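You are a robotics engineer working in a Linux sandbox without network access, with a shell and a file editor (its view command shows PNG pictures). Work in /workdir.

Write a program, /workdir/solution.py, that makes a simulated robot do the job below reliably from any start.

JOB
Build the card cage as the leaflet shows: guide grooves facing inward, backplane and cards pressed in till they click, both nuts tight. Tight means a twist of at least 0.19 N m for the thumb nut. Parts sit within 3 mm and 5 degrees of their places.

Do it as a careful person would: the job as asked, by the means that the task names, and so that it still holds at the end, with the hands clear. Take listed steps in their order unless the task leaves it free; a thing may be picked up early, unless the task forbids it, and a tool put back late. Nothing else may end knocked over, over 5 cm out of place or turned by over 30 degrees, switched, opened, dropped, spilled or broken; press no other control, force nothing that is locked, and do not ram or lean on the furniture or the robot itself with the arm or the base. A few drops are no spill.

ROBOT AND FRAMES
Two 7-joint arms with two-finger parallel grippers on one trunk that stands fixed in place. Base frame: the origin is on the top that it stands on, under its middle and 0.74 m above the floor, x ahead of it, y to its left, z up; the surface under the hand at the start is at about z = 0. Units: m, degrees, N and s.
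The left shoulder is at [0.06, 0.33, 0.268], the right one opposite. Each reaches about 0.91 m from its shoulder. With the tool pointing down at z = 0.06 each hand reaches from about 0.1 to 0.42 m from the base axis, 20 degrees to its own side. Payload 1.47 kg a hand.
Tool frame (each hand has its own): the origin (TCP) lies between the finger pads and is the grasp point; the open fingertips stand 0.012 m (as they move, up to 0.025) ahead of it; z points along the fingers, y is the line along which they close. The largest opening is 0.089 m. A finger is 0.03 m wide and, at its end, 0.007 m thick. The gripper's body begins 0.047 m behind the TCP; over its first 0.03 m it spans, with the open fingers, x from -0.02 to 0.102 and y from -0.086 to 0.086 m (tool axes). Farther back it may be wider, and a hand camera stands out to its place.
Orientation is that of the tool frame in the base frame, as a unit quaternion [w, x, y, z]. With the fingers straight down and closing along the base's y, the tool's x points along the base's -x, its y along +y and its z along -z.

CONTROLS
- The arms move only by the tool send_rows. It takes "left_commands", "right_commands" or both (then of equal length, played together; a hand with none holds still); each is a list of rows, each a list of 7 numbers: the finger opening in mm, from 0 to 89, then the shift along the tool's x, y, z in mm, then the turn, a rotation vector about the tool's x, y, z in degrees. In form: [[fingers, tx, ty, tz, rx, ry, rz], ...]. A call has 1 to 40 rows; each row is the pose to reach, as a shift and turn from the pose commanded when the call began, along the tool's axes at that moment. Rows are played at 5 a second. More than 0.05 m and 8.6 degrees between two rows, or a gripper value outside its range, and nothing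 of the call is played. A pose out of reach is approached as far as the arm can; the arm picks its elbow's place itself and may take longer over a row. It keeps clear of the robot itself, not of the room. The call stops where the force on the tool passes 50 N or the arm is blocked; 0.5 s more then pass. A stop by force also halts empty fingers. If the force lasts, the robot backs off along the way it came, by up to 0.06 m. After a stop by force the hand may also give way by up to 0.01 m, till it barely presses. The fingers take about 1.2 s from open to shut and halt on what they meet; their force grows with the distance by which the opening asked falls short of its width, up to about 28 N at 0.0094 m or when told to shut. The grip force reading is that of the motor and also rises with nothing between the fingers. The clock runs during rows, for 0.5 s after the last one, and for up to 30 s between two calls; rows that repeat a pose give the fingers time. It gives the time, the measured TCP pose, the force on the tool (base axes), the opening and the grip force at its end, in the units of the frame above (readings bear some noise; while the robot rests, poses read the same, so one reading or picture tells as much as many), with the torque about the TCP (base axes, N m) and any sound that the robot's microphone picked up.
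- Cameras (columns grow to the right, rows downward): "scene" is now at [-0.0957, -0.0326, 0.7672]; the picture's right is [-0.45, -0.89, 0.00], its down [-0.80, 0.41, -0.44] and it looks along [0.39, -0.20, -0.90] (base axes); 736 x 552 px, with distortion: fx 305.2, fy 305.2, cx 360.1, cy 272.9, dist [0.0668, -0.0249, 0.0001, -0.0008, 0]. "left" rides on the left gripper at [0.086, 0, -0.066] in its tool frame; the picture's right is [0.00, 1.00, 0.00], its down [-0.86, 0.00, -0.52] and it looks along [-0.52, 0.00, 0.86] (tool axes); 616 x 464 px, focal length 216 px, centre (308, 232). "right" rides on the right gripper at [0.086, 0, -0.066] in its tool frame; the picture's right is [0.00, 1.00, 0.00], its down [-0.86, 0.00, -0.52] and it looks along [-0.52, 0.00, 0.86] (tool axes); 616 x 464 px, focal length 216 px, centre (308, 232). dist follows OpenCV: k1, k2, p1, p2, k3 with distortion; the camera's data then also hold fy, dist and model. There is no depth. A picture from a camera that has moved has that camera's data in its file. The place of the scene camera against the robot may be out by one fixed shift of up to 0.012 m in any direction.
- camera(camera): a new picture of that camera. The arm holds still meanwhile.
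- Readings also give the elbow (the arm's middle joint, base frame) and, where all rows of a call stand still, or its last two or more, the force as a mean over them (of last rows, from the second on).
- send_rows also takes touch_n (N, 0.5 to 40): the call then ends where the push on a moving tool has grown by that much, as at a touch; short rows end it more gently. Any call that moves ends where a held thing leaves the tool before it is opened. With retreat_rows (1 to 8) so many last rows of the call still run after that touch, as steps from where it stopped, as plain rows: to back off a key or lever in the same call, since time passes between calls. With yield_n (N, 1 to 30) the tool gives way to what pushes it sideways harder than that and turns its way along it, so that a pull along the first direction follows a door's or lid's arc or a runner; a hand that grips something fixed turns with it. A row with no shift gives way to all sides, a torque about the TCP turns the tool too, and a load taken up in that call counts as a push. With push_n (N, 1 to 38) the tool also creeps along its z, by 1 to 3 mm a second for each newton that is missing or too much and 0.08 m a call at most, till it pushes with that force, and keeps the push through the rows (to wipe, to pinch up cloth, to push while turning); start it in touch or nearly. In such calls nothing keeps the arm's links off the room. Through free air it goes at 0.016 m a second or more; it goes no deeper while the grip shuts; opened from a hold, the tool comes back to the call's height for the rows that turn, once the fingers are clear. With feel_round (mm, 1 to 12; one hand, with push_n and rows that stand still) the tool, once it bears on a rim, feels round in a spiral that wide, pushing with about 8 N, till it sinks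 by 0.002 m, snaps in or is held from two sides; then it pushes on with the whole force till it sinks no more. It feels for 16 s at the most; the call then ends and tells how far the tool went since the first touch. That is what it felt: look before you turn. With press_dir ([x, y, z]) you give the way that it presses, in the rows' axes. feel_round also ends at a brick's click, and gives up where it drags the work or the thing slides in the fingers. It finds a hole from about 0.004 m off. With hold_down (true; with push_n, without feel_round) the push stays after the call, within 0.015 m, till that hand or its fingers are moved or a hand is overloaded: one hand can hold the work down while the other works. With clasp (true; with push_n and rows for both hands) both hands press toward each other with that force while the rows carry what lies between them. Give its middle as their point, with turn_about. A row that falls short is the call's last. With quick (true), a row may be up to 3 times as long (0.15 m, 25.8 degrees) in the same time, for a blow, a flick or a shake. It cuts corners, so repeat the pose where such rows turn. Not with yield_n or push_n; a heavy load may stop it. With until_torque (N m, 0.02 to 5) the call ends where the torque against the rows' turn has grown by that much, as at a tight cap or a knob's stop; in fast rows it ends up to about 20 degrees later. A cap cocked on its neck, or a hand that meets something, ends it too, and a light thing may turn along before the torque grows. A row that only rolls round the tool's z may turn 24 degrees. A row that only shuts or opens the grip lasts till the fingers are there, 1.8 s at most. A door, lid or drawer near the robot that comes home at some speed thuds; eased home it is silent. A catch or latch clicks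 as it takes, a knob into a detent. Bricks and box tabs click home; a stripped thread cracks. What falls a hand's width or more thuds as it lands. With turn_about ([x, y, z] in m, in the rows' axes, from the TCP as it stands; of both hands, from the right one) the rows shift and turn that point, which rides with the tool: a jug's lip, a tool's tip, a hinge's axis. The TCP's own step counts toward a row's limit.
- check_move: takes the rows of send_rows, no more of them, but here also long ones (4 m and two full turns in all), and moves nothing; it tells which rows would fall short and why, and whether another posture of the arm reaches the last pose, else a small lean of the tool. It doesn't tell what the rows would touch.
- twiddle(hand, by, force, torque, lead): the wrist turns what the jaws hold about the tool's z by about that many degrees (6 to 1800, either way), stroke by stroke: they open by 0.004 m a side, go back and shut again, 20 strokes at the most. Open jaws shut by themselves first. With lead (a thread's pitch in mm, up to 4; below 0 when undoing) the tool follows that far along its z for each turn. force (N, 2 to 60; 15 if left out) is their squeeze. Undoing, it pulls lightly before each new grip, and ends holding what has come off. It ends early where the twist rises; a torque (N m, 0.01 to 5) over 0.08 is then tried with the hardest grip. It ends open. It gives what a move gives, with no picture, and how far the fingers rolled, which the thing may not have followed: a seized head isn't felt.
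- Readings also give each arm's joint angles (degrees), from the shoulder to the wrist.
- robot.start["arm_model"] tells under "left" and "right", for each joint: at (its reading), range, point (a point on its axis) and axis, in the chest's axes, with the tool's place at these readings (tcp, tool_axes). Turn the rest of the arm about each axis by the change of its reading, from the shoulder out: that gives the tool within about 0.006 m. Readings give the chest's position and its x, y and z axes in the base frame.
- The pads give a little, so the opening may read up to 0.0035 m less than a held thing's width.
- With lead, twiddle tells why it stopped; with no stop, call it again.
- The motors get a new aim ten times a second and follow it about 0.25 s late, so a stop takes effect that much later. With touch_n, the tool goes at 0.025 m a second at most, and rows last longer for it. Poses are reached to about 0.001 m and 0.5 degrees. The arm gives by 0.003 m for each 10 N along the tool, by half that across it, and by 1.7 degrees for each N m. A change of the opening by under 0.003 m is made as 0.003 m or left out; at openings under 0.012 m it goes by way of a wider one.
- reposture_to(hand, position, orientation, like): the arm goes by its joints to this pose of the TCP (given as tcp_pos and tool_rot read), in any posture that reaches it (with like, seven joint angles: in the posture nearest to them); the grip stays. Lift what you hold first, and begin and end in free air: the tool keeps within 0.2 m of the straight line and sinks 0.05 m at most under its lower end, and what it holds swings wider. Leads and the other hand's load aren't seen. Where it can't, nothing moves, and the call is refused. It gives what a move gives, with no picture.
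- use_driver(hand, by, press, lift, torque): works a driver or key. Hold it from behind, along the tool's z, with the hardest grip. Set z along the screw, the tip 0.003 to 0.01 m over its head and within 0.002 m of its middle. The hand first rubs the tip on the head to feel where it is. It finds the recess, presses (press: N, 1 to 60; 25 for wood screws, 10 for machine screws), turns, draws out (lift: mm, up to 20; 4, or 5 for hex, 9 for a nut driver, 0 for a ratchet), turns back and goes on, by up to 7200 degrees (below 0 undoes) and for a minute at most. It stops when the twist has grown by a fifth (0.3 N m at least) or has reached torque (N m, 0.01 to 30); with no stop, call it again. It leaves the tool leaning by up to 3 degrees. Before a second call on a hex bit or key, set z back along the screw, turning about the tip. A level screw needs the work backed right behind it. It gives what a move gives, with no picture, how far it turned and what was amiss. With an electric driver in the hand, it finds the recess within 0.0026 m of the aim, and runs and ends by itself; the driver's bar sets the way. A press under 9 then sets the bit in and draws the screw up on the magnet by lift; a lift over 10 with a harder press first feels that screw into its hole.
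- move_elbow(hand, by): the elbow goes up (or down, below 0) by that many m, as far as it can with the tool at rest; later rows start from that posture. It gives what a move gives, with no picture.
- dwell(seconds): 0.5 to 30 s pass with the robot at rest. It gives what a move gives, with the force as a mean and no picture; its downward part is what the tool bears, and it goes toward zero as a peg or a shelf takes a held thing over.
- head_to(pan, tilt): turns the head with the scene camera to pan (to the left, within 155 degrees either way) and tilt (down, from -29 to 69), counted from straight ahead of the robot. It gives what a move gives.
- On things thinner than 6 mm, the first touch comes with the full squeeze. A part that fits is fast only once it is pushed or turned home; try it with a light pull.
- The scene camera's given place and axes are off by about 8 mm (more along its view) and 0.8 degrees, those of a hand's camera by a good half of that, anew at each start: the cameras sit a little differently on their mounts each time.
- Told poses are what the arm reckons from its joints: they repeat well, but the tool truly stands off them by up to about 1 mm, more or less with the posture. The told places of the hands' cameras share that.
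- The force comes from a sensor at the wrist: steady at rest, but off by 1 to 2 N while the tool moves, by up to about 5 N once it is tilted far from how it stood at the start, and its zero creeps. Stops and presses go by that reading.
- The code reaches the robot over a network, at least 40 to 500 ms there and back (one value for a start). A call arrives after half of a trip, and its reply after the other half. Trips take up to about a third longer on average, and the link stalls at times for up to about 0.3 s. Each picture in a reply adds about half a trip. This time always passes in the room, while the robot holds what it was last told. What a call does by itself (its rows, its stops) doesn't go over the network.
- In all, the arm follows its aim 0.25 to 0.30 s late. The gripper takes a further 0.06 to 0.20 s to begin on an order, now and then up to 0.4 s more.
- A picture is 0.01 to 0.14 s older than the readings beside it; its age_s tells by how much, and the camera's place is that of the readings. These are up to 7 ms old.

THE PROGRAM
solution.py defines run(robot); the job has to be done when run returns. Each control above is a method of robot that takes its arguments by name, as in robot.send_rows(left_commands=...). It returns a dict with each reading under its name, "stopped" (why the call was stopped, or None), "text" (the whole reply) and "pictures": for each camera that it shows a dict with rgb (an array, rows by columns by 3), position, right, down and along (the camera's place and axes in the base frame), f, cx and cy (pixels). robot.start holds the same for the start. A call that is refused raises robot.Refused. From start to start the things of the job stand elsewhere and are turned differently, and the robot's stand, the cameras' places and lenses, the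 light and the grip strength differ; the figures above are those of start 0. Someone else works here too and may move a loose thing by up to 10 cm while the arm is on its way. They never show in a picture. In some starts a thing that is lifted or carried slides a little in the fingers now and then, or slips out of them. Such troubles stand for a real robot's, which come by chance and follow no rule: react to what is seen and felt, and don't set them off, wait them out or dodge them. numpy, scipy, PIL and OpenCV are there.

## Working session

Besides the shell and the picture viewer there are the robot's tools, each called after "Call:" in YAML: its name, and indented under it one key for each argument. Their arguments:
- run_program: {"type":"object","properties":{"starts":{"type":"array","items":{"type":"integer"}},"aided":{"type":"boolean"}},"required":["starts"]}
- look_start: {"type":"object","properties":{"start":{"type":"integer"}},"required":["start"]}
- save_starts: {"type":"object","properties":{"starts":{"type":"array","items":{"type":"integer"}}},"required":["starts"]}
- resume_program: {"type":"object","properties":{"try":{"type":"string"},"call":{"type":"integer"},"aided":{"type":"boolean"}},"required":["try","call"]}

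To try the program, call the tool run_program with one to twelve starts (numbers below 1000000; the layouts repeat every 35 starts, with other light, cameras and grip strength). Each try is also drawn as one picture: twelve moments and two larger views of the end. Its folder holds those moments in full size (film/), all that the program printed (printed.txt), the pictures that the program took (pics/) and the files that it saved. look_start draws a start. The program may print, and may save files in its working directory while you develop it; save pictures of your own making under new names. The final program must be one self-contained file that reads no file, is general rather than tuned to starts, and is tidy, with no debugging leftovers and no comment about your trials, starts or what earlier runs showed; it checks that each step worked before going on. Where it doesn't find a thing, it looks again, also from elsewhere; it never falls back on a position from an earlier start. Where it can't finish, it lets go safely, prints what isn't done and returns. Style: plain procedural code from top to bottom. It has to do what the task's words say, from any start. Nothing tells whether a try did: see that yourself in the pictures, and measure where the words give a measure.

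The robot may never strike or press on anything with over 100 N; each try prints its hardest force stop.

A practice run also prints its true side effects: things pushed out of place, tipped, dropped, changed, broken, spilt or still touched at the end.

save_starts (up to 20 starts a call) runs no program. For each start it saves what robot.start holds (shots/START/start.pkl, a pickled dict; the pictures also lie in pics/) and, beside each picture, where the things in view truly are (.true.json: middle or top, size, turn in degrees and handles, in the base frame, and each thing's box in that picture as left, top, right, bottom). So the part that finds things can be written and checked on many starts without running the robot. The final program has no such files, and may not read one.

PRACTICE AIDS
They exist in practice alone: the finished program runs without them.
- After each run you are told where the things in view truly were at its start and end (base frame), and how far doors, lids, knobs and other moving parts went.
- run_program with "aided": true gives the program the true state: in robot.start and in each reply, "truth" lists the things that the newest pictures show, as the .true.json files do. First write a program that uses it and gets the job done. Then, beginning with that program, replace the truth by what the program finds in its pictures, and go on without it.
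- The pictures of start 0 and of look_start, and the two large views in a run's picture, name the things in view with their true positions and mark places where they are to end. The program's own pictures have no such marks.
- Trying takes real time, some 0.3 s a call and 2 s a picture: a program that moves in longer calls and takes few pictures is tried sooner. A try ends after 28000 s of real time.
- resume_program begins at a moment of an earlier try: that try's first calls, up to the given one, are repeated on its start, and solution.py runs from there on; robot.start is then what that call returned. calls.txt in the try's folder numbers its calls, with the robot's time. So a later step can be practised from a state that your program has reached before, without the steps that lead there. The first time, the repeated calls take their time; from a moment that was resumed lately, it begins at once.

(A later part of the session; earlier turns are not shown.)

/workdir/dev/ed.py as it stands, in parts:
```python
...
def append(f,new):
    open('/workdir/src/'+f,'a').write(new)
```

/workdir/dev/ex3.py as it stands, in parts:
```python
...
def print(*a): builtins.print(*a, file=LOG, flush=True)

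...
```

Call:
run_program:
  starts: [123,124,125,126,127,128,129,130,131,133,134,135]
  aided: false

```text
start 123: the program ran to its end; ended at 754 s after 354 calls; force stops 0; side effects: none; picture: runs/042_start123/film.png
truly, at the start (base frame, m): cage chassis middle [0.382, 0.127, 0.064], turned 93.0 degrees; card guide middle [0.349, 0.455, 0.048], turned 90.0 degrees; card guide middle [0.349, 0.415, 0.048], turned 90.0 degrees; card guide middle [0.349, 0.375, 0.048], turned 90.0 degrees; card guide middle [0.349, 0.335, 0.048], turned 90.0 degrees; card guide middle [0.401, 0.455, 0.048], turned -90.0 degrees; card guide middle [0.401, 0.415, 0.048], turned -90.0 degrees; card guide middle [0.401, 0.375, 0.048], turned -90.0 degrees; card guide middle [0.401, 0.335, 0.048], turned -90.0 degrees; hold-down bar middle [0.121, 0.066, 0.006], turned -87.0 degrees; backplane middle [0.178, 0.474, 0.008], turned -103.0 degrees; red card middle [0.345, -0.122, 0.053], turned -90.0 degrees; green card middle [0.345, -0.034, 0.053], turned -90.0 degrees; blue card middle [0.345, -0.166, 0.053], turned -90.0 degrees; yellow card middle [0.345, -0.078, 0.053], turned -90.0 degrees; thumb nut middle [0.16, -0.213, 0.007], turned -71.0 degrees
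truly, at the end (base frame, m): cage chassis middle [0.382, 0.127, 0.064], turned 93.0 degrees; card guide middle [0.327, 0.185, 0.053], turned 92.0 degrees; card guide middle [0.329, 0.145, 0.053], turned 93.0 degrees; card guide middle [0.331, 0.105, 0.053], turned 93.0 degrees; card guide middle [0.332, 0.065, 0.053], turned 93.0 degrees; card guide middle [0.431, 0.19, 0.053], turned -87.0 degrees; card guide middle [0.433, 0.15, 0.053], turned -87.0 degrees; card guide middle [0.435, 0.11, 0.053], turned -87.0 degrees; card guide middle [0.437, 0.07, 0.053], turned -88.0 degrees; hold-down bar middle [0.351, 0.127, 0.109], turned -87.0 degrees; backplane middle [0.382, 0.127, 0.022], turned 93.0 degrees; red card middle [0.385, 0.067, 0.07], turned 92.0 degrees; green card middle [0.383, 0.107, 0.07], turned 93.0 degrees; blue card middle [0.381, 0.147, 0.07], turned 92.0 degrees; yellow card middle [0.379, 0.187, 0.07], turned 93.0 degrees; thumb nut middle [0.347, 0.23, 0.122], turned -141.0 degrees
the cage is built

start 124: the program ran to its end; ended at 910 s after 393 calls; force stops 0; side effects: none; picture: runs/042_start124/film.png
truly, at the start (base frame, m): cage chassis middle [0.275, -0.268, 0.064], turned 22.0 degrees; card guide middle [0.349, 0.055, 0.048], turned 90.0 degrees; card guide middle [0.349, 0.015, 0.048], turned 90.0 degrees; card guide middle [0.349, -0.025, 0.048], turned 90.0 degrees; card guide middle [0.349, -0.065, 0.048], turned 90.0 degrees; card guide middle [0.401, 0.055, 0.048], turned -90.0 degrees; card guide middle [0.401, 0.015, 0.048], turned -90.0 degrees; card guide middle [0.401, -0.025, 0.048], turned -90.0 degrees; card guide middle [0.401, -0.065, 0.048], turned -90.0 degrees; hold-down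 bar middle [0.102, -0.56, 0.006], turned -178.0 degrees; backplane middle [0.145, -0.011, 0.008], turned -85.0 degrees; red card middle [0.345, -0.522, 0.053], turned -90.0 degrees; green card middle [0.345, -0.434, 0.053], turned -90.0 degrees; blue card middle [0.345, -0.566, 0.053], turned -90.0 degrees; yellow card middle [0.345, -0.478, 0.053], turned -90.0 degrees; thumb nut middle [0.201, -0.447, 0.007], turned 145.0 degrees
truly, at the end (base frame, m): cage chassis middle [0.299, -0.24, 0.064], turned 17.0 degrees; card guide middle [0.34, -0.173, 0.053], turned 18.0 degrees; card guide middle [0.302, -0.185, 0.053], turned 17.0 degrees; card guide middle [0.264, -0.197, 0.053], turned 18.0 degrees; card guide middle [0.226, -0.209, 0.053], turned 17.0 degrees; card guide middle [0.372, -0.272, 0.053], turned -162.0 degrees; card guide middle [0.333, -0.284, 0.053], turned -163.0 degrees; card guide middle [0.295, -0.296, 0.053], turned -163.0 degrees; card guide middle [0.257, -0.308, 0.053], turned -163.0 degrees; hold-down bar middle [0.289, -0.212, 0.109], turned -162.0 degrees; backplane middle [0.299, -0.24, 0.022], turned 17.0 degrees; red card middle [0.241, -0.258, 0.07], turned 17.0 degrees; green card middle [0.28, -0.246, 0.07], turned 17.0 degrees; blue card middle [0.318, -0.234, 0.07], turned 18.0 degrees; yellow card middle [0.356, -0.222, 0.07], turned 18.0 degrees; thumb nut middle [0.191, -0.243, 0.122], turned -150.0 degrees
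the cage is built

start 125: the program ran to its end; ended at 951 s after 416 calls; force stops 0; side effects: none; picture: runs/042_start125/film.png
truly, at the start (base frame, m): cage chassis middle [0.263, 0.06, 0.065], turned -91.0 degrees; card guide middle [0.349, 0.405, 0.048], turned 90.0 degrees; card guide middle [0.349, 0.365, 0.048], turned 90.0 degrees; card guide middle [0.349, 0.325, 0.048], turned 90.0 degrees; card guide middle [0.349, 0.285, 0.048], turned 90.0 degrees; card guide middle [0.401, 0.405, 0.048], turned -90.0 degrees; card guide middle [0.401, 0.365, 0.048], turned -90.0 degrees; card guide middle [0.401, 0.325, 0.048], turned -90.0 degrees; card guide middle [0.401, 0.285, 0.048], turned -90.0 degrees; hold-down bar middle [0.112, 0.143, 0.006], turned 60.0 degrees; backplane middle [0.385, 0.515, 0.008], turned 148.0 degrees; red card middle [0.345, -0.172, 0.053], turned -90.0 degrees; green card middle [0.345, -0.084, 0.053], turned -90.0 degrees; blue card middle [0.345, -0.216, 0.053], turned -90.0 degrees; yellow card middle [0.345, -0.128, 0.053], turned -90.0 degrees; thumb nut middle [0.127, -0.005, 0.007], turned -44.0 degrees
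truly, at the end (base frame, m): cage chassis middle [0.263, 0.06, 0.065], turned -91.0 degrees; card guide middle [0.314, 0.0, 0.054], turned -91.0 degrees; card guide middle [0.315, 0.04, 0.054], turned -91.0 degrees; card guide middle [0.315, 0.079, 0.053], turned -91.0 degrees; card guide middle [0.316, 0.12, 0.053], turned -91.0 degrees; card guide middle [0.21, 0.001, 0.054], turned 89.0 degrees; card guide middle [0.21, 0.041, 0.054], turned 90.0 degrees; card guide middle [0.211, 0.081, 0.053], turned 89.0 degrees; card guide middle [0.211, 0.121, 0.053], turned 89.0 degrees; hold-down bar middle [0.293, 0.06, 0.11], turned 89.0 degrees; backplane middle [0.263, 0.06, 0.022], turned -90.0 degrees; red card middle [0.263, 0.12, 0.071], turned -91.0 degrees; green card middle [0.263, 0.08, 0.071], turned -91.0 degrees; blue card middle [0.263, 0.04, 0.071], turned -91.0 degrees; yellow card middle [0.262, 0.0, 0.071], turned -91.0 degrees; thumb nut middle [0.292, -0.044, 0.123], turned -23.0 degrees
bar: no hand can bring the bar to its seat
the cage is built

start 126: the program ran to its end; ended at 848 s after 359 calls; force stops 0; side effects: none; picture: runs/042_start126/film.png
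truly, at the start (base frame, m): cage chassis middle [0.349, 0.252, 0.064], turned 45.0 degrees; card guide middle [0.349, 0.555, 0.048], turned 90.0 degrees; card guide middle [0.349, 0.515, 0.048], turned 90.0 degrees; card guide middle [0.349, 0.475, 0.048], turned 90.0 degrees; card guide middle [0.349, 0.435, 0.048], turned 90.0 degrees; card guide middle [0.401, 0.555, 0.048], turned -90.0 degrees; card guide middle [0.401, 0.515, 0.048], turned -90.0 degrees; card guide middle [0.401, 0.475, 0.048], turned -90.0 degrees; card guide middle [0.401, 0.435, 0.048], turned -90.0 degrees; hold-down bar middle [0.381, -0.137, 0.006], turned -2.0 degrees; backplane middle [0.176, 0.459, 0.008], turned 3.0 degrees; red card middle [0.345, -0.022, 0.053], turned -90.0 degrees; green card middle [0.345, 0.066, 0.053], turned -90.0 degrees; blue card middle [0.345, -0.066, 0.053], turned -90.0 degrees; yellow card middle [0.345, 0.022, 0.053], turned -90.0 degrees; thumb nut middle [0.089, -0.144, 0.007], turned 64.0 degrees
truly, at the end (base frame, m): cage chassis middle [0.348, 0.252, 0.064], turned 45.0 degrees; card guide middle [0.354, 0.331, 0.053], turned 45.0 degrees; card guide middle [0.326, 0.303, 0.053], turned 46.0 degrees; card guide middle [0.297, 0.275, 0.053], turned 45.0 degrees; card guide middle [0.269, 0.247, 0.053], turned 45.0 degrees; card guide middle [0.428, 0.258, 0.053], turned -135.0 degrees; card guide middle [0.399, 0.23, 0.053], turned -135.0 degrees; card guide middle [0.371, 0.202, 0.053], turned -135.0 degrees; card guide middle [0.343, 0.173, 0.053], turned -135.0 degrees; hold-down bar middle [0.327, 0.273, 0.109], turned 45.0 degrees; backplane middle [0.348, 0.252, 0.022], turned 45.0 degrees; red card middle [0.306, 0.21, 0.07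], turned 45.0 degrees; green card middle [0.334, 0.238, 0.07], turned 45.0 degrees; blue card middle [0.363, 0.266, 0.07], turned 45.0 degrees; yellow card middle [0.391, 0.295, 0.07], turned 45.0 degrees; thumb nut middle [0.401, 0.347, 0.122], turned -140.0 degrees
the cage is built

start 127: the program ran to its end; ended at 889 s after 371 calls; force stops 0; side effects: none; picture: runs/042_start127/film.png
truly, at the start (base frame, m): cage chassis middle [0.341, 0.116, 0.065], turned 145.0 degrees; card guide middle [0.349, 0.455, 0.048], turned 90.0 degrees; card guide middle [0.349, 0.415, 0.048], turned 90.0 degrees; card guide middle [0.349, 0.375, 0.048], turned 90.0 degrees; card guide middle [0.349, 0.335, 0.048], turned 90.0 degrees; card guide middle [0.401, 0.455, 0.048], turned -90.0 degrees; card guide middle [0.401, 0.415, 0.048], turned -90.0 degrees; card guide middle [0.401, 0.375, 0.048], turned -90.0 degrees; card guide middle [0.401, 0.335, 0.048], turned -90.0 degrees; hold-down bar middle [0.131, -0.142, 0.006], turned -166.0 degrees; backplane middle [0.203, 0.375, 0.008], turned -107.0 degrees; red card middle [0.345, -0.122, 0.053], turned -90.0 degrees; green card middle [0.345, -0.034, 0.053], turned -90.0 degrees; blue card middle [0.345, -0.166, 0.053], turned -90.0 degrees; yellow card middle [0.345, -0.078, 0.053], turned -90.0 degrees; thumb nut middle [0.277, -0.272, 0.007], turned -31.0 degrees
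truly, at the end (base frame, m): cage chassis middle [0.341, 0.116, 0.065], turned 145.0 degrees; card guide middle [0.262, 0.108, 0.053], turned 145.0 degrees; card guide middle [0.295, 0.085, 0.053], turned 145.0 degrees; card guide middle [0.328, 0.062, 0.054], turned 145.0 degrees; card guide middle [0.36, 0.039, 0.054], turned 145.0 degrees; card guide middle [0.322, 0.194, 0.053], turned -35.0 degrees; card guide middle [0.355, 0.171, 0.053], turned -35.0 degrees; card guide middle [0.387, 0.148, 0.054], turned -35.0 degrees; card guide middle [0.42, 0.125, 0.054], turned -35.0 degrees; hold-down bar middle [0.323, 0.092, 0.11], turned -35.0 degrees; backplane middle [0.341, 0.116, 0.022], turned 145.0 degrees; red card middle [0.39, 0.082, 0.071], turned 145.0 degrees; green card middle [0.357, 0.105, 0.071], turned 145.0 degrees; blue card middle [0.325, 0.128, 0.071], turned 145.0 degrees; yellow card middle [0.292, 0.151, 0.071], turned 145.0 degrees; thumb nut middle [0.409, 0.032, 0.123], turned -26.0 degrees
the cage is built

start 128: the program ran to its end; ended at 859 s after 380 calls; force stops 0; side effects: none; picture: runs/042_start128/film.png
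truly, at the start (base frame, m): cage chassis middle [0.339, 0.024, 0.064], turned 16.0 degrees; card guide middle [0.349, 0.355, 0.048], turned 90.0 degrees; card guide middle [0.349, 0.315, 0.048], turned 90.0 degrees; card guide middle [0.349, 0.275, 0.048], turned 90.0 degrees; card guide middle [0.349, 0.235, 0.048], turned 90.0 degrees; card guide middle [0.401, 0.355, 0.048], turned -90.0 degrees; card guide middle [0.401, 0.315, 0.048], turned -90.0 degrees; card guide middle [0.401, 0.275, 0.048], turned -90.0 degrees; card guide middle [0.401, 0.235, 0.048], turned -90.0 degrees; hold-down bar middle [0.215, -0.234, 0.006], turned -85.0 degrees; backplane middle [0.077, 0.173, 0.008], turned -158.0 degrees; red card middle [0.345, -0.222, 0.053], turned -90.0 degrees; green card middle [0.345, -0.134, 0.053], turned -90.0 degrees; blue card middle [0.345, -0.266, 0.053], turned -90.0 degrees; yellow card middle [0.345, -0.178, 0.053], turned -90.0 degrees; thumb nut middle [0.504, -0.356, 0.007], turned 167.0 degrees
truly, at the end (base frame, m): cage chassis middle [0.339, 0.024, 0.064], turned 16.0 degrees; card guide middle [0.382, 0.09, 0.053], turned 16.0 degrees; card guide middle [0.344, 0.079, 0.053], turned 16.0 degrees; card guide middle [0.305, 0.068, 0.053], turned 16.0 degrees; card guide middle [0.267, 0.057, 0.053], turned 16.0 degrees; card guide middle [0.41, -0.01, 0.053], turned -164.0 degrees; card guide middle [0.372, -0.021, 0.053], turned -164.0 degrees; card guide middle [0.334, -0.032, 0.053], turned -164.0 degrees; card guide middle [0.295, -0.043, 0.053], turned -164.0 degrees; hold-down bar middle [0.33, 0.052, 0.109], turned 16.0 degrees; backplane middle [0.339, 0.024, 0.022], turned 16.0 degrees; red card middle [0.281, 0.007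, 0.07], turned 16.0 degrees; green card middle [0.319, 0.018, 0.07], turned 16.0 degrees; blue card middle [0.358, 0.029, 0.07], turned 16.0 degrees; yellow card middle [0.396, 0.04, 0.07], turned 16.0 degrees; thumb nut middle [0.43, 0.081, 0.122], turned -162.0 degrees
the cage is built

start 129: the program ran to its end; ended at 830 s after 393 calls; force stops 0; side effects: none; picture: runs/042_start129/film.png
truly, at the start (base frame, m): cage chassis middle [0.314, 0.303, 0.064], turned 12.0 degrees; card guide middle [0.349, 0.555, 0.048], turned 90.0 degrees; card guide middle [0.349, 0.515, 0.048], turned 90.0 degrees; card guide middle [0.349, 0.475, 0.048], turned 90.0 degrees; card guide middle [0.349, 0.435, 0.048], turned 90.0 degrees; card guide middle [0.401, 0.555, 0.048], turned -90.0 degrees; card guide middle [0.401, 0.515, 0.048], turned -90.0 degrees; card guide middle [0.401, 0.475, 0.048], turned -90.0 degrees; card guide middle [0.401, 0.435, 0.048], turned -90.0 degrees; hold-down bar middle [0.143, 0.092, 0.006], turned 127.0 degrees; backplane middle [0.141, 0.511, 0.008], turned -137.0 degrees; red card middle [0.345, -0.022, 0.053], turned -90.0 degrees; green card middle [0.345, 0.066, 0.053], turned -90.0 degrees; blue card middle [0.345, -0.066, 0.053], turned -90.0 degrees; yellow card middle [0.345, 0.022, 0.053], turned -90.0 degrees; thumb nut middle [0.434, 0.164, 0.007], turned -52.0 degrees
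truly, at the end (base frame, m): cage chassis middle [0.322, 0.302, 0.064], turned 11.0 degrees; card guide middle [0.37, 0.365, 0.053], turned 11.0 degrees; card guide middle [0.331, 0.357, 0.053], turned 11.0 degrees; card guide middle [0.292, 0.349, 0.053], turned 11.0 degrees; card guide middle [0.253, 0.341, 0.053], turned 11.0 degrees; card guide middle [0.39, 0.262, 0.053], turned -169.0 degrees; card guide middle [0.351, 0.255, 0.053], turned -169.0 degrees; card guide middle [0.312, 0.247, 0.053], turned -169.0 degrees; card guide middle [0.273, 0.239, 0.053], turned -169.0 degrees; hold-down bar middle [0.316, 0.331, 0.109], turned -169.0 degrees; backplane middle [0.322, 0.302, 0.022], turned 11.0 degrees; red card middle [0.263, 0.29, 0.07], turned 11.0 degrees; green card middle [0.302, 0.298, 0.07], turned 11.0 degrees; blue card middle [0.341, 0.306, 0.07], turned 11.0 degrees; yellow card middle [0.38, 0.314, 0.07], turned 11.0 degrees; thumb nut middle [0.214, 0.311, 0.122], turned -48.0 degrees
green card: stopped in row 6 (left hand): the held thing left the tool; the commanded pose is now the measured one
the cage is built

start 130: the program ran to its end; ended at 826 s after 369 calls; force stops 0; side effects: none; picture: runs/042_start130/film.png
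truly, at the start (base frame, m): cage chassis middle [0.326, 0.055, 0.064], turned -91.0 degrees; card guide middle [0.349, 0.355, 0.048], turned 90.0 degrees; card guide middle [0.349, 0.315, 0.048], turned 90.0 degrees; card guide middle [0.349, 0.275, 0.048], turned 90.0 degrees; card guide middle [0.349, 0.235, 0.048], turned 90.0 degrees; card guide middle [0.401, 0.355, 0.048], turned -90.0 degrees; card guide middle [0.401, 0.315, 0.048], turned -90.0 degrees; card guide middle [0.401, 0.275, 0.048], turned -90.0 degrees; card guide middle [0.401, 0.235, 0.048], turned -90.0 degrees; hold-down bar middle [0.154, -0.056, 0.006], turned 116.0 degrees; backplane middle [0.202, 0.366, 0.008], turned -70.0 degrees; red card middle [0.345, -0.222, 0.053], turned -90.0 degrees; green card middle [0.345, -0.134, 0.053], turned -90.0 degrees; blue card middle [0.345, -0.266, 0.053], turned -90.0 degrees; yellow card middle [0.345, -0.178, 0.053], turned -90.0 degrees; thumb nut middle [0.288, -0.357, 0.007], turned 127.0 degrees
truly, at the end (base frame, m): cage chassis middle [0.326, 0.055, 0.064], turned -91.0 degrees; card guide middle [0.377, -0.006, 0.053], turned -91.0 degrees; card guide middle [0.377, 0.035, 0.053], turned -90.0 degrees; card guide middle [0.378, 0.075, 0.053], turned -91.0 degrees; card guide middle [0.379, 0.115, 0.053], turned -91.0 degrees; card guide middle [0.273, -0.004, 0.053], turned 89.0 degrees; card guide middle [0.273, 0.036, 0.053], turned 89.0 degrees; card guide middle [0.274, 0.076, 0.053], turned 89.0 degrees; card guide middle [0.274, 0.116, 0.053], turned 89.0 degrees; hold-down bar middle [0.356, 0.054, 0.109], turned -91.0 degrees; backplane middle [0.326, 0.055, 0.022], turned -91.0 degrees; red card middle [0.327,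 0.115, 0.07], turned -91.0 degrees; green card middle [0.326, 0.075, 0.07], turned -91.0 degrees; blue card middle [0.325, 0.035, 0.07], turned -91.0 degrees; yellow card middle [0.325, -0.005, 0.07], turned -91.0 degrees; thumb nut middle [0.355, -0.049, 0.122], turned 144.0 degrees
the cage is built

start 131: the program ran to its end; ended at 875 s after 401 calls; force stops 0; side effects: none; picture: runs/042_start131/film.png
truly, at the start (base frame, m): cage chassis middle [0.274, -0.224, 0.064], turned 50.0 degrees; card guide middle [0.137, 0.074, 0.048], turned 135.0 degrees; card guide middle [0.165, 0.045, 0.048], turned 135.0 degrees; card guide middle [0.194, 0.017, 0.048], turned 135.0 degrees; card guide middle [0.222, -0.011, 0.048], turned 135.0 degrees; card guide middle [0.174, 0.11, 0.048], turned -45.0 degrees; card guide middle [0.202, 0.082, 0.048], turned -45.0 degrees; card guide middle [0.23, 0.054, 0.048], turned -45.0 degrees; card guide middle [0.259, 0.026, 0.048], turned -45.0 degrees; hold-down bar middle [0.304, -0.492, 0.006], turned -42.0 degrees; backplane middle [0.12, -0.101, 0.008], turned -147.0 degrees; red card middle [0.543, -0.337, 0.053], turned -45.0 degrees; green card middle [0.48, -0.275, 0.053], turned -45.0 degrees; blue card middle [0.574, -0.368, 0.053], turned -45.0 degrees; yellow card middle [0.511, -0.306, 0.053], turned -45.0 degrees; thumb nut middle [0.692, -0.195, 0.007], turned -168.0 degrees
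truly, at the end (base frame, m): cage chassis middle [0.288, -0.203, 0.064], turned 45.0 degrees; card guide middle [0.294, -0.123, 0.053], turned 45.0 degrees; card guide middle [0.266, -0.152, 0.053], turned 45.0 degrees; card guide middle [0.237, -0.18, 0.053], turned 45.0 degrees; card guide middle [0.209, -0.208, 0.053], turned 45.0 degrees; card guide middle [0.367, -0.197, 0.053], turned -135.0 degrees; card guide middle [0.339, -0.225, 0.053], turned -135.0 degrees; card guide middle [0.311, -0.254, 0.053], turned -135.0 degrees; card guide middle [0.282, -0.282, 0.053], turned -135.0 degrees; hold-down bar middle [0.266, -0.181, 0.109], turned 45.0 degrees; backplane middle [0.288, -0.203, 0.022], turned 45.0 degrees; red card middle [0.246, -0.245, 0.07], turned 45.0 degrees; green card middle [0.274, -0.217, 0.07], turned 45.0 degrees; blue card middle [0.302, -0.189, 0.07], turned 45.0 degrees; yellow card middle [0.331, -0.16, 0.07], turned 45.0 degrees; thumb nut middle [0.193, -0.255, 0.122], turned -166.0 degrees
the cage is built

start 133: the program ran to its end; ended at 829 s after 357 calls; force stops 0; side effects: none; picture: runs/042_start133/film.png
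truly, at the start (base frame, m): cage chassis middle [0.285, 0.216, 0.064], turned -158.0 degrees; card guide middle [0.349, 0.555, 0.048], turned 90.0 degrees; card guide middle [0.349, 0.515, 0.048], turned 90.0 degrees; card guide middle [0.349, 0.475, 0.048], turned 90.0 degrees; card guide middle [0.349, 0.435, 0.048], turned 90.0 degrees; card guide middle [0.401, 0.555, 0.048], turned -90.0 degrees; card guide middle [0.401, 0.515, 0.048], turned -90.0 degrees; card guide middle [0.401, 0.475, 0.048], turned -90.0 degrees; card guide middle [0.401, 0.435, 0.048], turned -90.0 degrees; hold-down bar middle [0.261, -0.196, 0.006], turned 11.0 degrees; backplane middle [0.153, 0.46, 0.008], turned -174.0 degrees; red card middle [0.345, -0.022, 0.053], turned -90.0 degrees; green card middle [0.345, 0.066, 0.053], turned -90.0 degrees; blue card middle [0.345, -0.066, 0.053], turned -90.0 degrees; yellow card middle [0.345, 0.022, 0.053], turned -90.0 degrees; thumb nut middle [0.187, -0.053, 0.007], turned 26.0 degrees
truly, at the end (base frame, m): cage chassis middle [0.284, 0.217, 0.064], turned -158.0 degrees; card guide middle [0.248, 0.147, 0.053], turned -158.0 degrees; card guide middle [0.285, 0.161, 0.053], turned -159.0 degrees; card guide middle [0.322, 0.176, 0.053], turned -159.0 degrees; card guide middle [0.359, 0.191, 0.053], turned -159.0 degrees; card guide middle [0.209, 0.244, 0.053], turned 21.0 degrees; card guide middle [0.247, 0.258, 0.053], turned 21.0 degrees; card guide middle [0.284, 0.273, 0.053], turned 21.0 degrees; card guide middle [0.321, 0.287, 0.053], turned 21.0 degrees; hold-down bar middle [0.294, 0.189, 0.109], turned 21.0 degrees; backplane middle [0.284, 0.217, 0.022], turned -159.0 degrees; red card middle [0.34, 0.239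, 0.07], turned -159.0 degrees; green card middle [0.303, 0.224, 0.07], turned -159.0 degrees; blue card middle [0.266, 0.21, 0.07], turned -159.0 degrees; yellow card middle [0.229, 0.195, 0.07], turned -159.0 degrees; thumb nut middle [0.392, 0.227, 0.122], turned 64.0 degrees
the cage is built

start 134: the program ran to its end; ended at 931 s after 377 calls; force stops 0; side effects: none; picture: runs/042_start134/film.png
truly, at the start (base frame, m): cage chassis middle [0.343, 0.264, 0.064], turned 166.0 degrees; card guide middle [0.349, 0.555, 0.048], turned 90.0 degrees; card guide middle [0.349, 0.515, 0.048], turned 90.0 degrees; card guide middle [0.349, 0.475, 0.048], turned 90.0 degrees; card guide middle [0.349, 0.435, 0.048], turned 90.0 degrees; card guide middle [0.401, 0.555, 0.048], turned -90.0 degrees; card guide middle [0.401, 0.515, 0.048], turned -90.0 degrees; card guide middle [0.401, 0.475, 0.048], turned -90.0 degrees; card guide middle [0.401, 0.435, 0.048], turned -90.0 degrees; hold-down bar middle [0.099, -0.027, 0.006], turned -97.0 degrees; backplane middle [0.16, 0.473, 0.008], turned -80.0 degrees; red card middle [0.345, -0.022, 0.053], turned -90.0 degrees; green card middle [0.345, 0.066, 0.053], turned -90.0 degrees; blue card middle [0.345, -0.066, 0.053], turned -90.0 degrees; yellow card middle [0.345, 0.022, 0.053], turned -90.0 degrees; thumb nut middle [0.156, 0.073, 0.007], turned -83.0 degrees
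truly, at the end (base frame, m): cage chassis middle [0.343, 0.264, 0.064], turned 166.0 degrees; card guide middle [0.272, 0.228, 0.053], turned 166.0 degrees; card guide middle [0.311, 0.218, 0.053], turned 166.0 degrees; card guide middle [0.35, 0.208, 0.053], turned 166.0 degrees; card guide middle [0.389, 0.199, 0.053], turned 166.0 degrees; card guide middle [0.297, 0.328, 0.053], turned -14.0 degrees; card guide middle [0.336, 0.319, 0.053], turned -14.0 degrees; card guide middle [0.375, 0.31, 0.053], turned -14.0 degrees; card guide middle [0.414, 0.3, 0.053], turned -14.0 degrees; hold-down bar middle [0.336, 0.235, 0.109], turned -14.0 degrees; backplane middle [0.343, 0.264, 0.022], turned 166.0 degrees; red card middle [0.401, 0.249, 0.07], turned 166.0 degrees; green card middle [0.362, 0.259, 0.07], turned 166.0 degrees; blue card middle [0.324, 0.269, 0.07], turned 166.0 degrees; yellow card middle [0.285, 0.278, 0.07], turned 166.0 degrees; thumb nut middle [0.235, 0.26, 0.122], turned -49.0 degrees
the cage is built

start 135: the program ran to its end; ended at 849 s after 374 calls; force stops 0; side effects: none; picture: runs/042_start135/film.png
truly, at the start (base frame, m): cage chassis middle [0.451, -0.251, 0.064], turned -123.0 degrees; card guide middle [0.208, 0.003, 0.048], turned 135.0 degrees; card guide middle [0.236, -0.025, 0.048], turned 135.0 degrees; card guide middle [0.264, -0.054, 0.048], turned 135.0 degrees; card guide middle [0.293, -0.082, 0.048], turned 135.0 degrees; card guide middle [0.245, 0.04, 0.048], turned -45.0 degrees; card guide middle [0.273, 0.011, 0.048], turned -45.0 degrees; card guide middle [0.301, -0.017, 0.048], turned -45.0 degrees; card guide middle [0.33, -0.045, 0.048], turned -45.0 degrees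; hold-down bar middle [0.364, -0.527, 0.006], turned 118.0 degrees; backplane middle [0.152, -0.197, 0.008], turned 142.0 degrees; red card middle [0.613, -0.408, 0.053], turned -45.0 degrees; green card middle [0.551, -0.346, 0.053], turned -45.0 degrees; blue card middle [0.644, -0.439, 0.053], turned -45.0 degrees; yellow card middle [0.582, -0.377, 0.053], turned -45.0 degrees; thumb nut middle [0.742, -0.405, 0.007], turned 57.0 degrees
truly, at the end (base frame, m): cage chassis middle [0.451, -0.251, 0.064], turned -123.0 degrees; card guide middle [0.462, -0.33, 0.053], turned -123.0 degrees; card guide middle [0.484, -0.296, 0.053], turned -123.0 degrees; card guide middle [0.506, -0.262, 0.053], turned -123.0 degrees; card guide middle [0.528, -0.229, 0.053], turned -123.0 degrees; card guide middle [0.375, -0.272, 0.053], turned 57.0 degrees; card guide middle [0.396, -0.239, 0.053], turned 57.0 degrees; card guide middle [0.418, -0.205, 0.053], turned 57.0 degrees; card guide middle [0.44, -0.172, 0.053], turned 57.0 degrees; hold-down bar middle [0.476, -0.268, 0.109], turned -123.0 degrees; backplane middle [0.451, -0.251, 0.022], turned -123.0 degrees; red card middle [0.484, -0.2, 0.07], turned -123.0 degrees; green card middle [0.462, -0.234, 0.07], turned -123.0 degrees; blue card middle [0.44, -0.267, 0.07], turned -123.0 degrees; yellow card middle [0.418, -0.301, 0.07], turned -123.0 degrees; thumb nut middle [0.419, -0.354, 0.122], turned 36.0 degrees
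the cage is built
```

```bash
cd /workdir && md5sum solution.py runs/042_start*/solution.py | awk '{print $1}' | sort | uniq -c; ls runs/042_start123; head -c 600 runs/042_start123/calls.txt; echo; grep -i twiddle runs/042_start123/calls.txt | cut -c1-260; for d in runs/042_start*; do echo "$d twiddles: $(grep -c twiddle $d/calls.txt) | $(cat $d/printed.txt | tr '\n' '|' | cut -c1-200)"; done
```

```text
     13 ed2a8388722afe67fb3c3cb0cee51c3e
calls.txt
film
film.png
pics
printed.txt
solution.py
1 0.8 s send_rows
2 1.6 s send_rows
3 5.5 s reposture_to
4 8.0 s reposture_to
5 9.6 s reposture_to
6 16.0 s reposture_to
7 16.1 s camera
8 18.1 s reposture_to
9 18.1 s camera
10 20.1 s reposture_to
11 20.2 s camera
12 22.2 s reposture_to
13 22.3 s camera
14 24.3 s reposture_to
15 24.3 s camera
16 26.3 s reposture_to
17 26.4 s camera
18 30.3 s reposture_to
19 33.8 s reposture_to
20 35.2 s reposture_to
21 36.7 s reposture_to
22 40.2 s reposture_to
23 43.9 s reposture_to
24 44.0 s camera
25 46.0 s reposture_to
26 46.0 s camera
27 48.0 s reposture_to
28 48.1 s camera
29 50.1 s reposture_to
30 50.1
316 506.7 s twiddle
319 583.0 s twiddle
344 679.0 s twiddle
347 746.2 s twiddle
runs/042_start123 twiddles: 4 | the cage is built|
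runs/042_start124 twiddles: 5 | the cage is built|
runs/042_start125 twiddles: 5 | bar: no hand can bring the bar to its seat|the cage is built|
runs/042_start126 twiddles: 5 | the cage is built|
runs/042_start127 twiddles: 4 | the cage is built|
runs/042_start128 twiddles: 4 | the cage is built|
runs/042_start129 twiddles: 4 | green card: stopped in row 6 (left hand): the held thing left the tool; the commanded pose is now the measured one|the cage is built|
runs/042_start130 twiddles: 4 | the cage is built|
runs/042_start131 twiddles: 4 | the cage is built|
runs/042_start133 twiddles: 5 | the cage is built|
runs/042_start134 twiddles: 5 | the cage is built|
runs/042_start135 twiddles: 6 | the cage is built|
```

```bash
cd /workdir && cat > dev/check042.py <<'EOF'
import numpy as np
# true end poses (mm, degrees) as told by run 042: cage, 8 guides, bar, backplane, red, green, blue, yellow, one nut
R = {
123: "382 127 64 93;327 185 53 92;329 145 53 93;331 105 53 93;332 65 53 93;431 190 53 -87;433 150 53 -87;435 110 53 -87;437 70 53 -88;351 127 109 -87;382 127 22 93;385 67 70 92;383 107 70 93;381 147 70 92;379 187 70 93;347 230 122 0",
124: "299 -240 64 17;340 -173 53 18;302 -185 53 17;264 -197 53 18;226 -209 53 17;372 -272 53 -162;333 -284 53 -163;295 -296 53 -163;257 -308 53 -163;289 -212 109 -162;299 -240 22 17;241 -258 70 17;280 -246 70 17;318 -234 70 18;356 -222 70 18;191 -243 122 0",
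125: "263 60 65 -91;314 0 54 -91;315 40 54 -91;315 79 53 -91;316 120 53 -91;210 1 54 89;210 41 54 90;211 81 53 89;211 121 53 89;293 60 110 89;263 60 22 -90;263 120 71 -91;263 80 71 -91;263 40 71 -91;262 0 71 -91;292 -44 123 0",
126: "348 252 64 45;354 331 53 45;326 303 53 46;297 275 53 45;269 247 53 45;428 258 53 -135;399 230 53 -135;371 202 53 -135;343 173 53 -135;327 273 109 45;348 252 22 45;306 210 70 45;334 238 70 45;363 266 70 45;391 295 70 45;401 347 122 0",
127: "341 116 65 145;262 108 53 145;295 85 53 145;328 62 54 145;360 39 54 145;322 194 53 -35;355 171 53 -35;387 148 54 -35;420 125 54 -35;323 92 110 -35;341 116 22 145;390 82 71 145;357 105 71 145;325 128 71 145;292 151 71 145;409 32 123 0",
128: "339 24 64 16;382 90 53 16;344 79 53 16;305 68 53 16;267 57 53 16;410 -10 53 -164;372 -21 53 -164;334 -32 53 -164;295 -43 53 -164;330 52 109 16;339 24 22 16;281 7 70 16;319 18 70 16;358 29 70 16;396 40 70 16;430 81 122 0",
129: "322 302 64 11;370 365 53 11;331 357 53 11;292 349 53 11;253 341 53 11;390 262 53 -169;351 255 53 -169;312 247 53 -169;273 239 53 -169;316 331 109 -169;322 302 22 11;263 290 70 11;302 298 70 11;341 306 70 11;380 314 70 11;214 311 122 0",
130: "326 55 64 -91;377 -6 53 -91;377 35 53 -90;378 75 53 -91;379 115 53 -91;273 -4 53 89;273 36 53 89;274 76 53 89;274 116 53 89;356 54 109 -91;326 55 22 -91;327 115 70 -91;326 75 70 -91;325 35 70 -91;325 -5 70 -91;355 -49 122 0",
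131: "288 -203 64 45;294 -123 53 45;266 -152 53 45;237 -180 53 45;209 -208 53 45;367 -197 53 -135;339 -225 53 -135;311 -254 53 -135;282 -282 53 -135;266 -181 109 45;288 -203 22 45;246 -245 70 45;274 -217 70 45;302 -189 70 45;331 -160 70 45;193 -255 122 0",
133: "284 217 64 -158;248 147 53 -158;285 161 53 -159;322 176 53 -159;359 191 53 -159;209 244 53 21;247 258 53 21;284 273 53 21;321 287 53 21;294 189 109 21;284 217 22 -159;340 239 70 -159;303 224 70 -159;266 210 70 -159;229 195 70 -159;392 227 122 0",
134: "343 264 64 166;272 228 53 166;311 218 53 166;350 208 53 166;389 199 53 166;297 328 53 -14;336 319 53 -14;375 310 53 -14;414 300 53 -14;336 235 109 -14;343 264 22 166;401 249 70 166;362 259 70 166;324 269 70 166;285 278 70 166;235 260 122 0",
135: "451 -251 64 -123;462 -330 53 -123;484 -296 53 -123;506 -262 53 -123;528 -229 53 -123;375 -272 53 57;396 -239 53 57;418 -205 53 57;440 -172 53 57;476 -268 109 -123;451 -251 22 -123;484 -200 70 -123;462 -234 70 -123;440 -267 70 -123;418 -301 70 -123;419 -354 122 0"}
seats = [(x, 52, -11, 0, 360) for x in (60, 20, -20, -60)] + [(x, -52, -11, 180, 360) for x in (60, 20, -20, -60)] \
    + [(0, 30, 45, 0, 180), (0, 0, -42, 0, 360)] + [(x, 0, 5.5, 0, 360) for x in (-60, -20, 20, 60)] + [(104, 30, 58, 0, 1)]
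for s, text in R.items():
    P = np.array([p.split() for p in text.split(';')], float); c, a = P[0], np.radians(P[0, 3])
    L = (P[1:, :3] - c[:3]) @ np.array([[np.cos(a), -np.sin(a), 0], [np.sin(a), np.cos(a), 0], [0, 0, 1]])
    L[-1, 0] = abs(L[-1, 0]); S = np.array(seats, float)
    turn = abs((P[1:, 3] - c[3] - S[:, 3] + S[:, 4] / 2) % S[:, 4] - S[:, 4] / 2)
    print(s, 'worst shift %.1f mm, worst turn %.0f deg' % (np.linalg.norm(L - S[:, :3], axis=1).max(), turn[:-1].max()))
EOF
python3 dev/check042.py
python3 - <<'EOF'
import cv2,glob,numpy as np
tiles=[]
for d in sorted(glob.glob('/workdir/runs/042_start*')):
    f=sorted(glob.glob(d+'/pics/*.png'))[-1]; im=cv2.imread(f)[20:330,140:476]
    im=cv2.resize(im,None,fx=1.15,fy=1.15,interpolation=cv2.INTER_CUBIC); cv2.putText(im,d[-3:],(4,20),0,0.7,(255,255,255),2); tiles.append(im)
cv2.imwrite('/tmp/last.png',np.vstack([np.hstack(tiles[i:i+4]) for i in (0,4,8)]))
EOF
```

```text
123 worst shift 1.9 mm, worst turn 1 deg
124 worst shift 1.4 mm, worst turn 1 deg
125 worst shift 1.5 mm, worst turn 1 deg
126 worst shift 1.0 mm, worst turn 1 deg
127 worst shift 1.5 mm, worst turn 0 deg
128 worst shift 1.2 mm, worst turn 0 deg
129 worst shift 1.2 mm, worst turn 0 deg
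130 worst shift 1.1 mm, worst turn 1 deg
131 worst shift 1.1 mm, worst turn 0 deg
133 worst shift 1.3 mm, worst turn 1 deg
134 worst shift 1.0 mm, worst turn 0 deg
135 worst shift 1.0 mm, worst turn 0 deg
```

View /tmp/last.png

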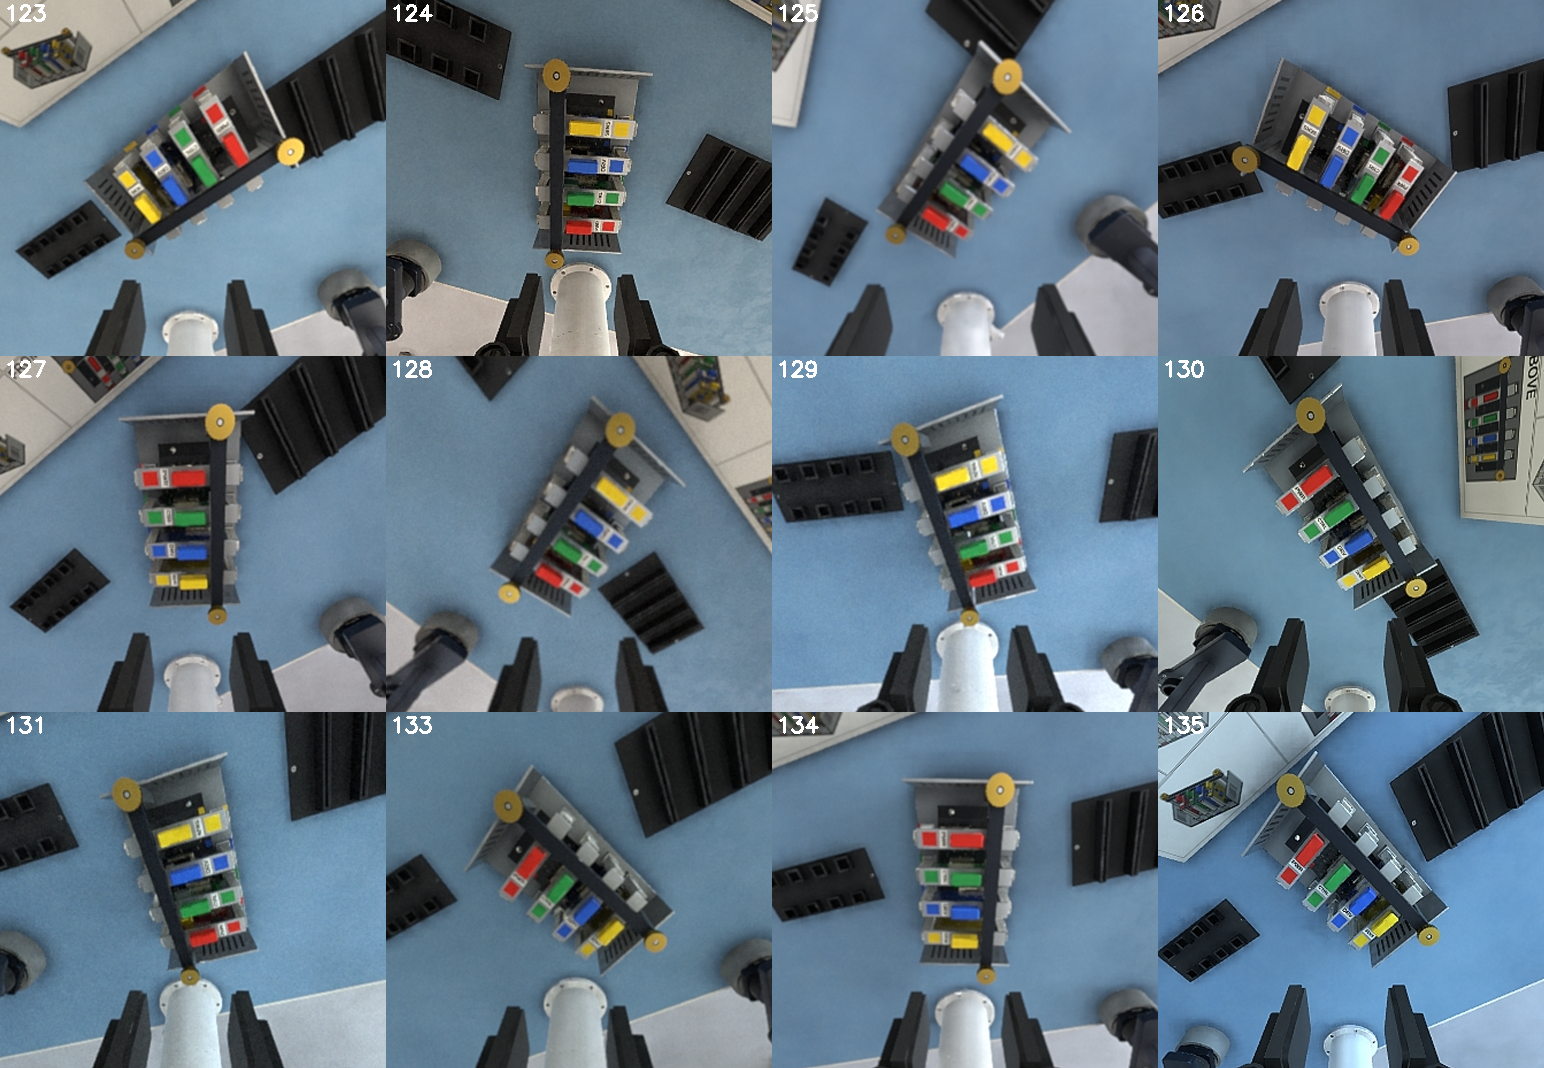

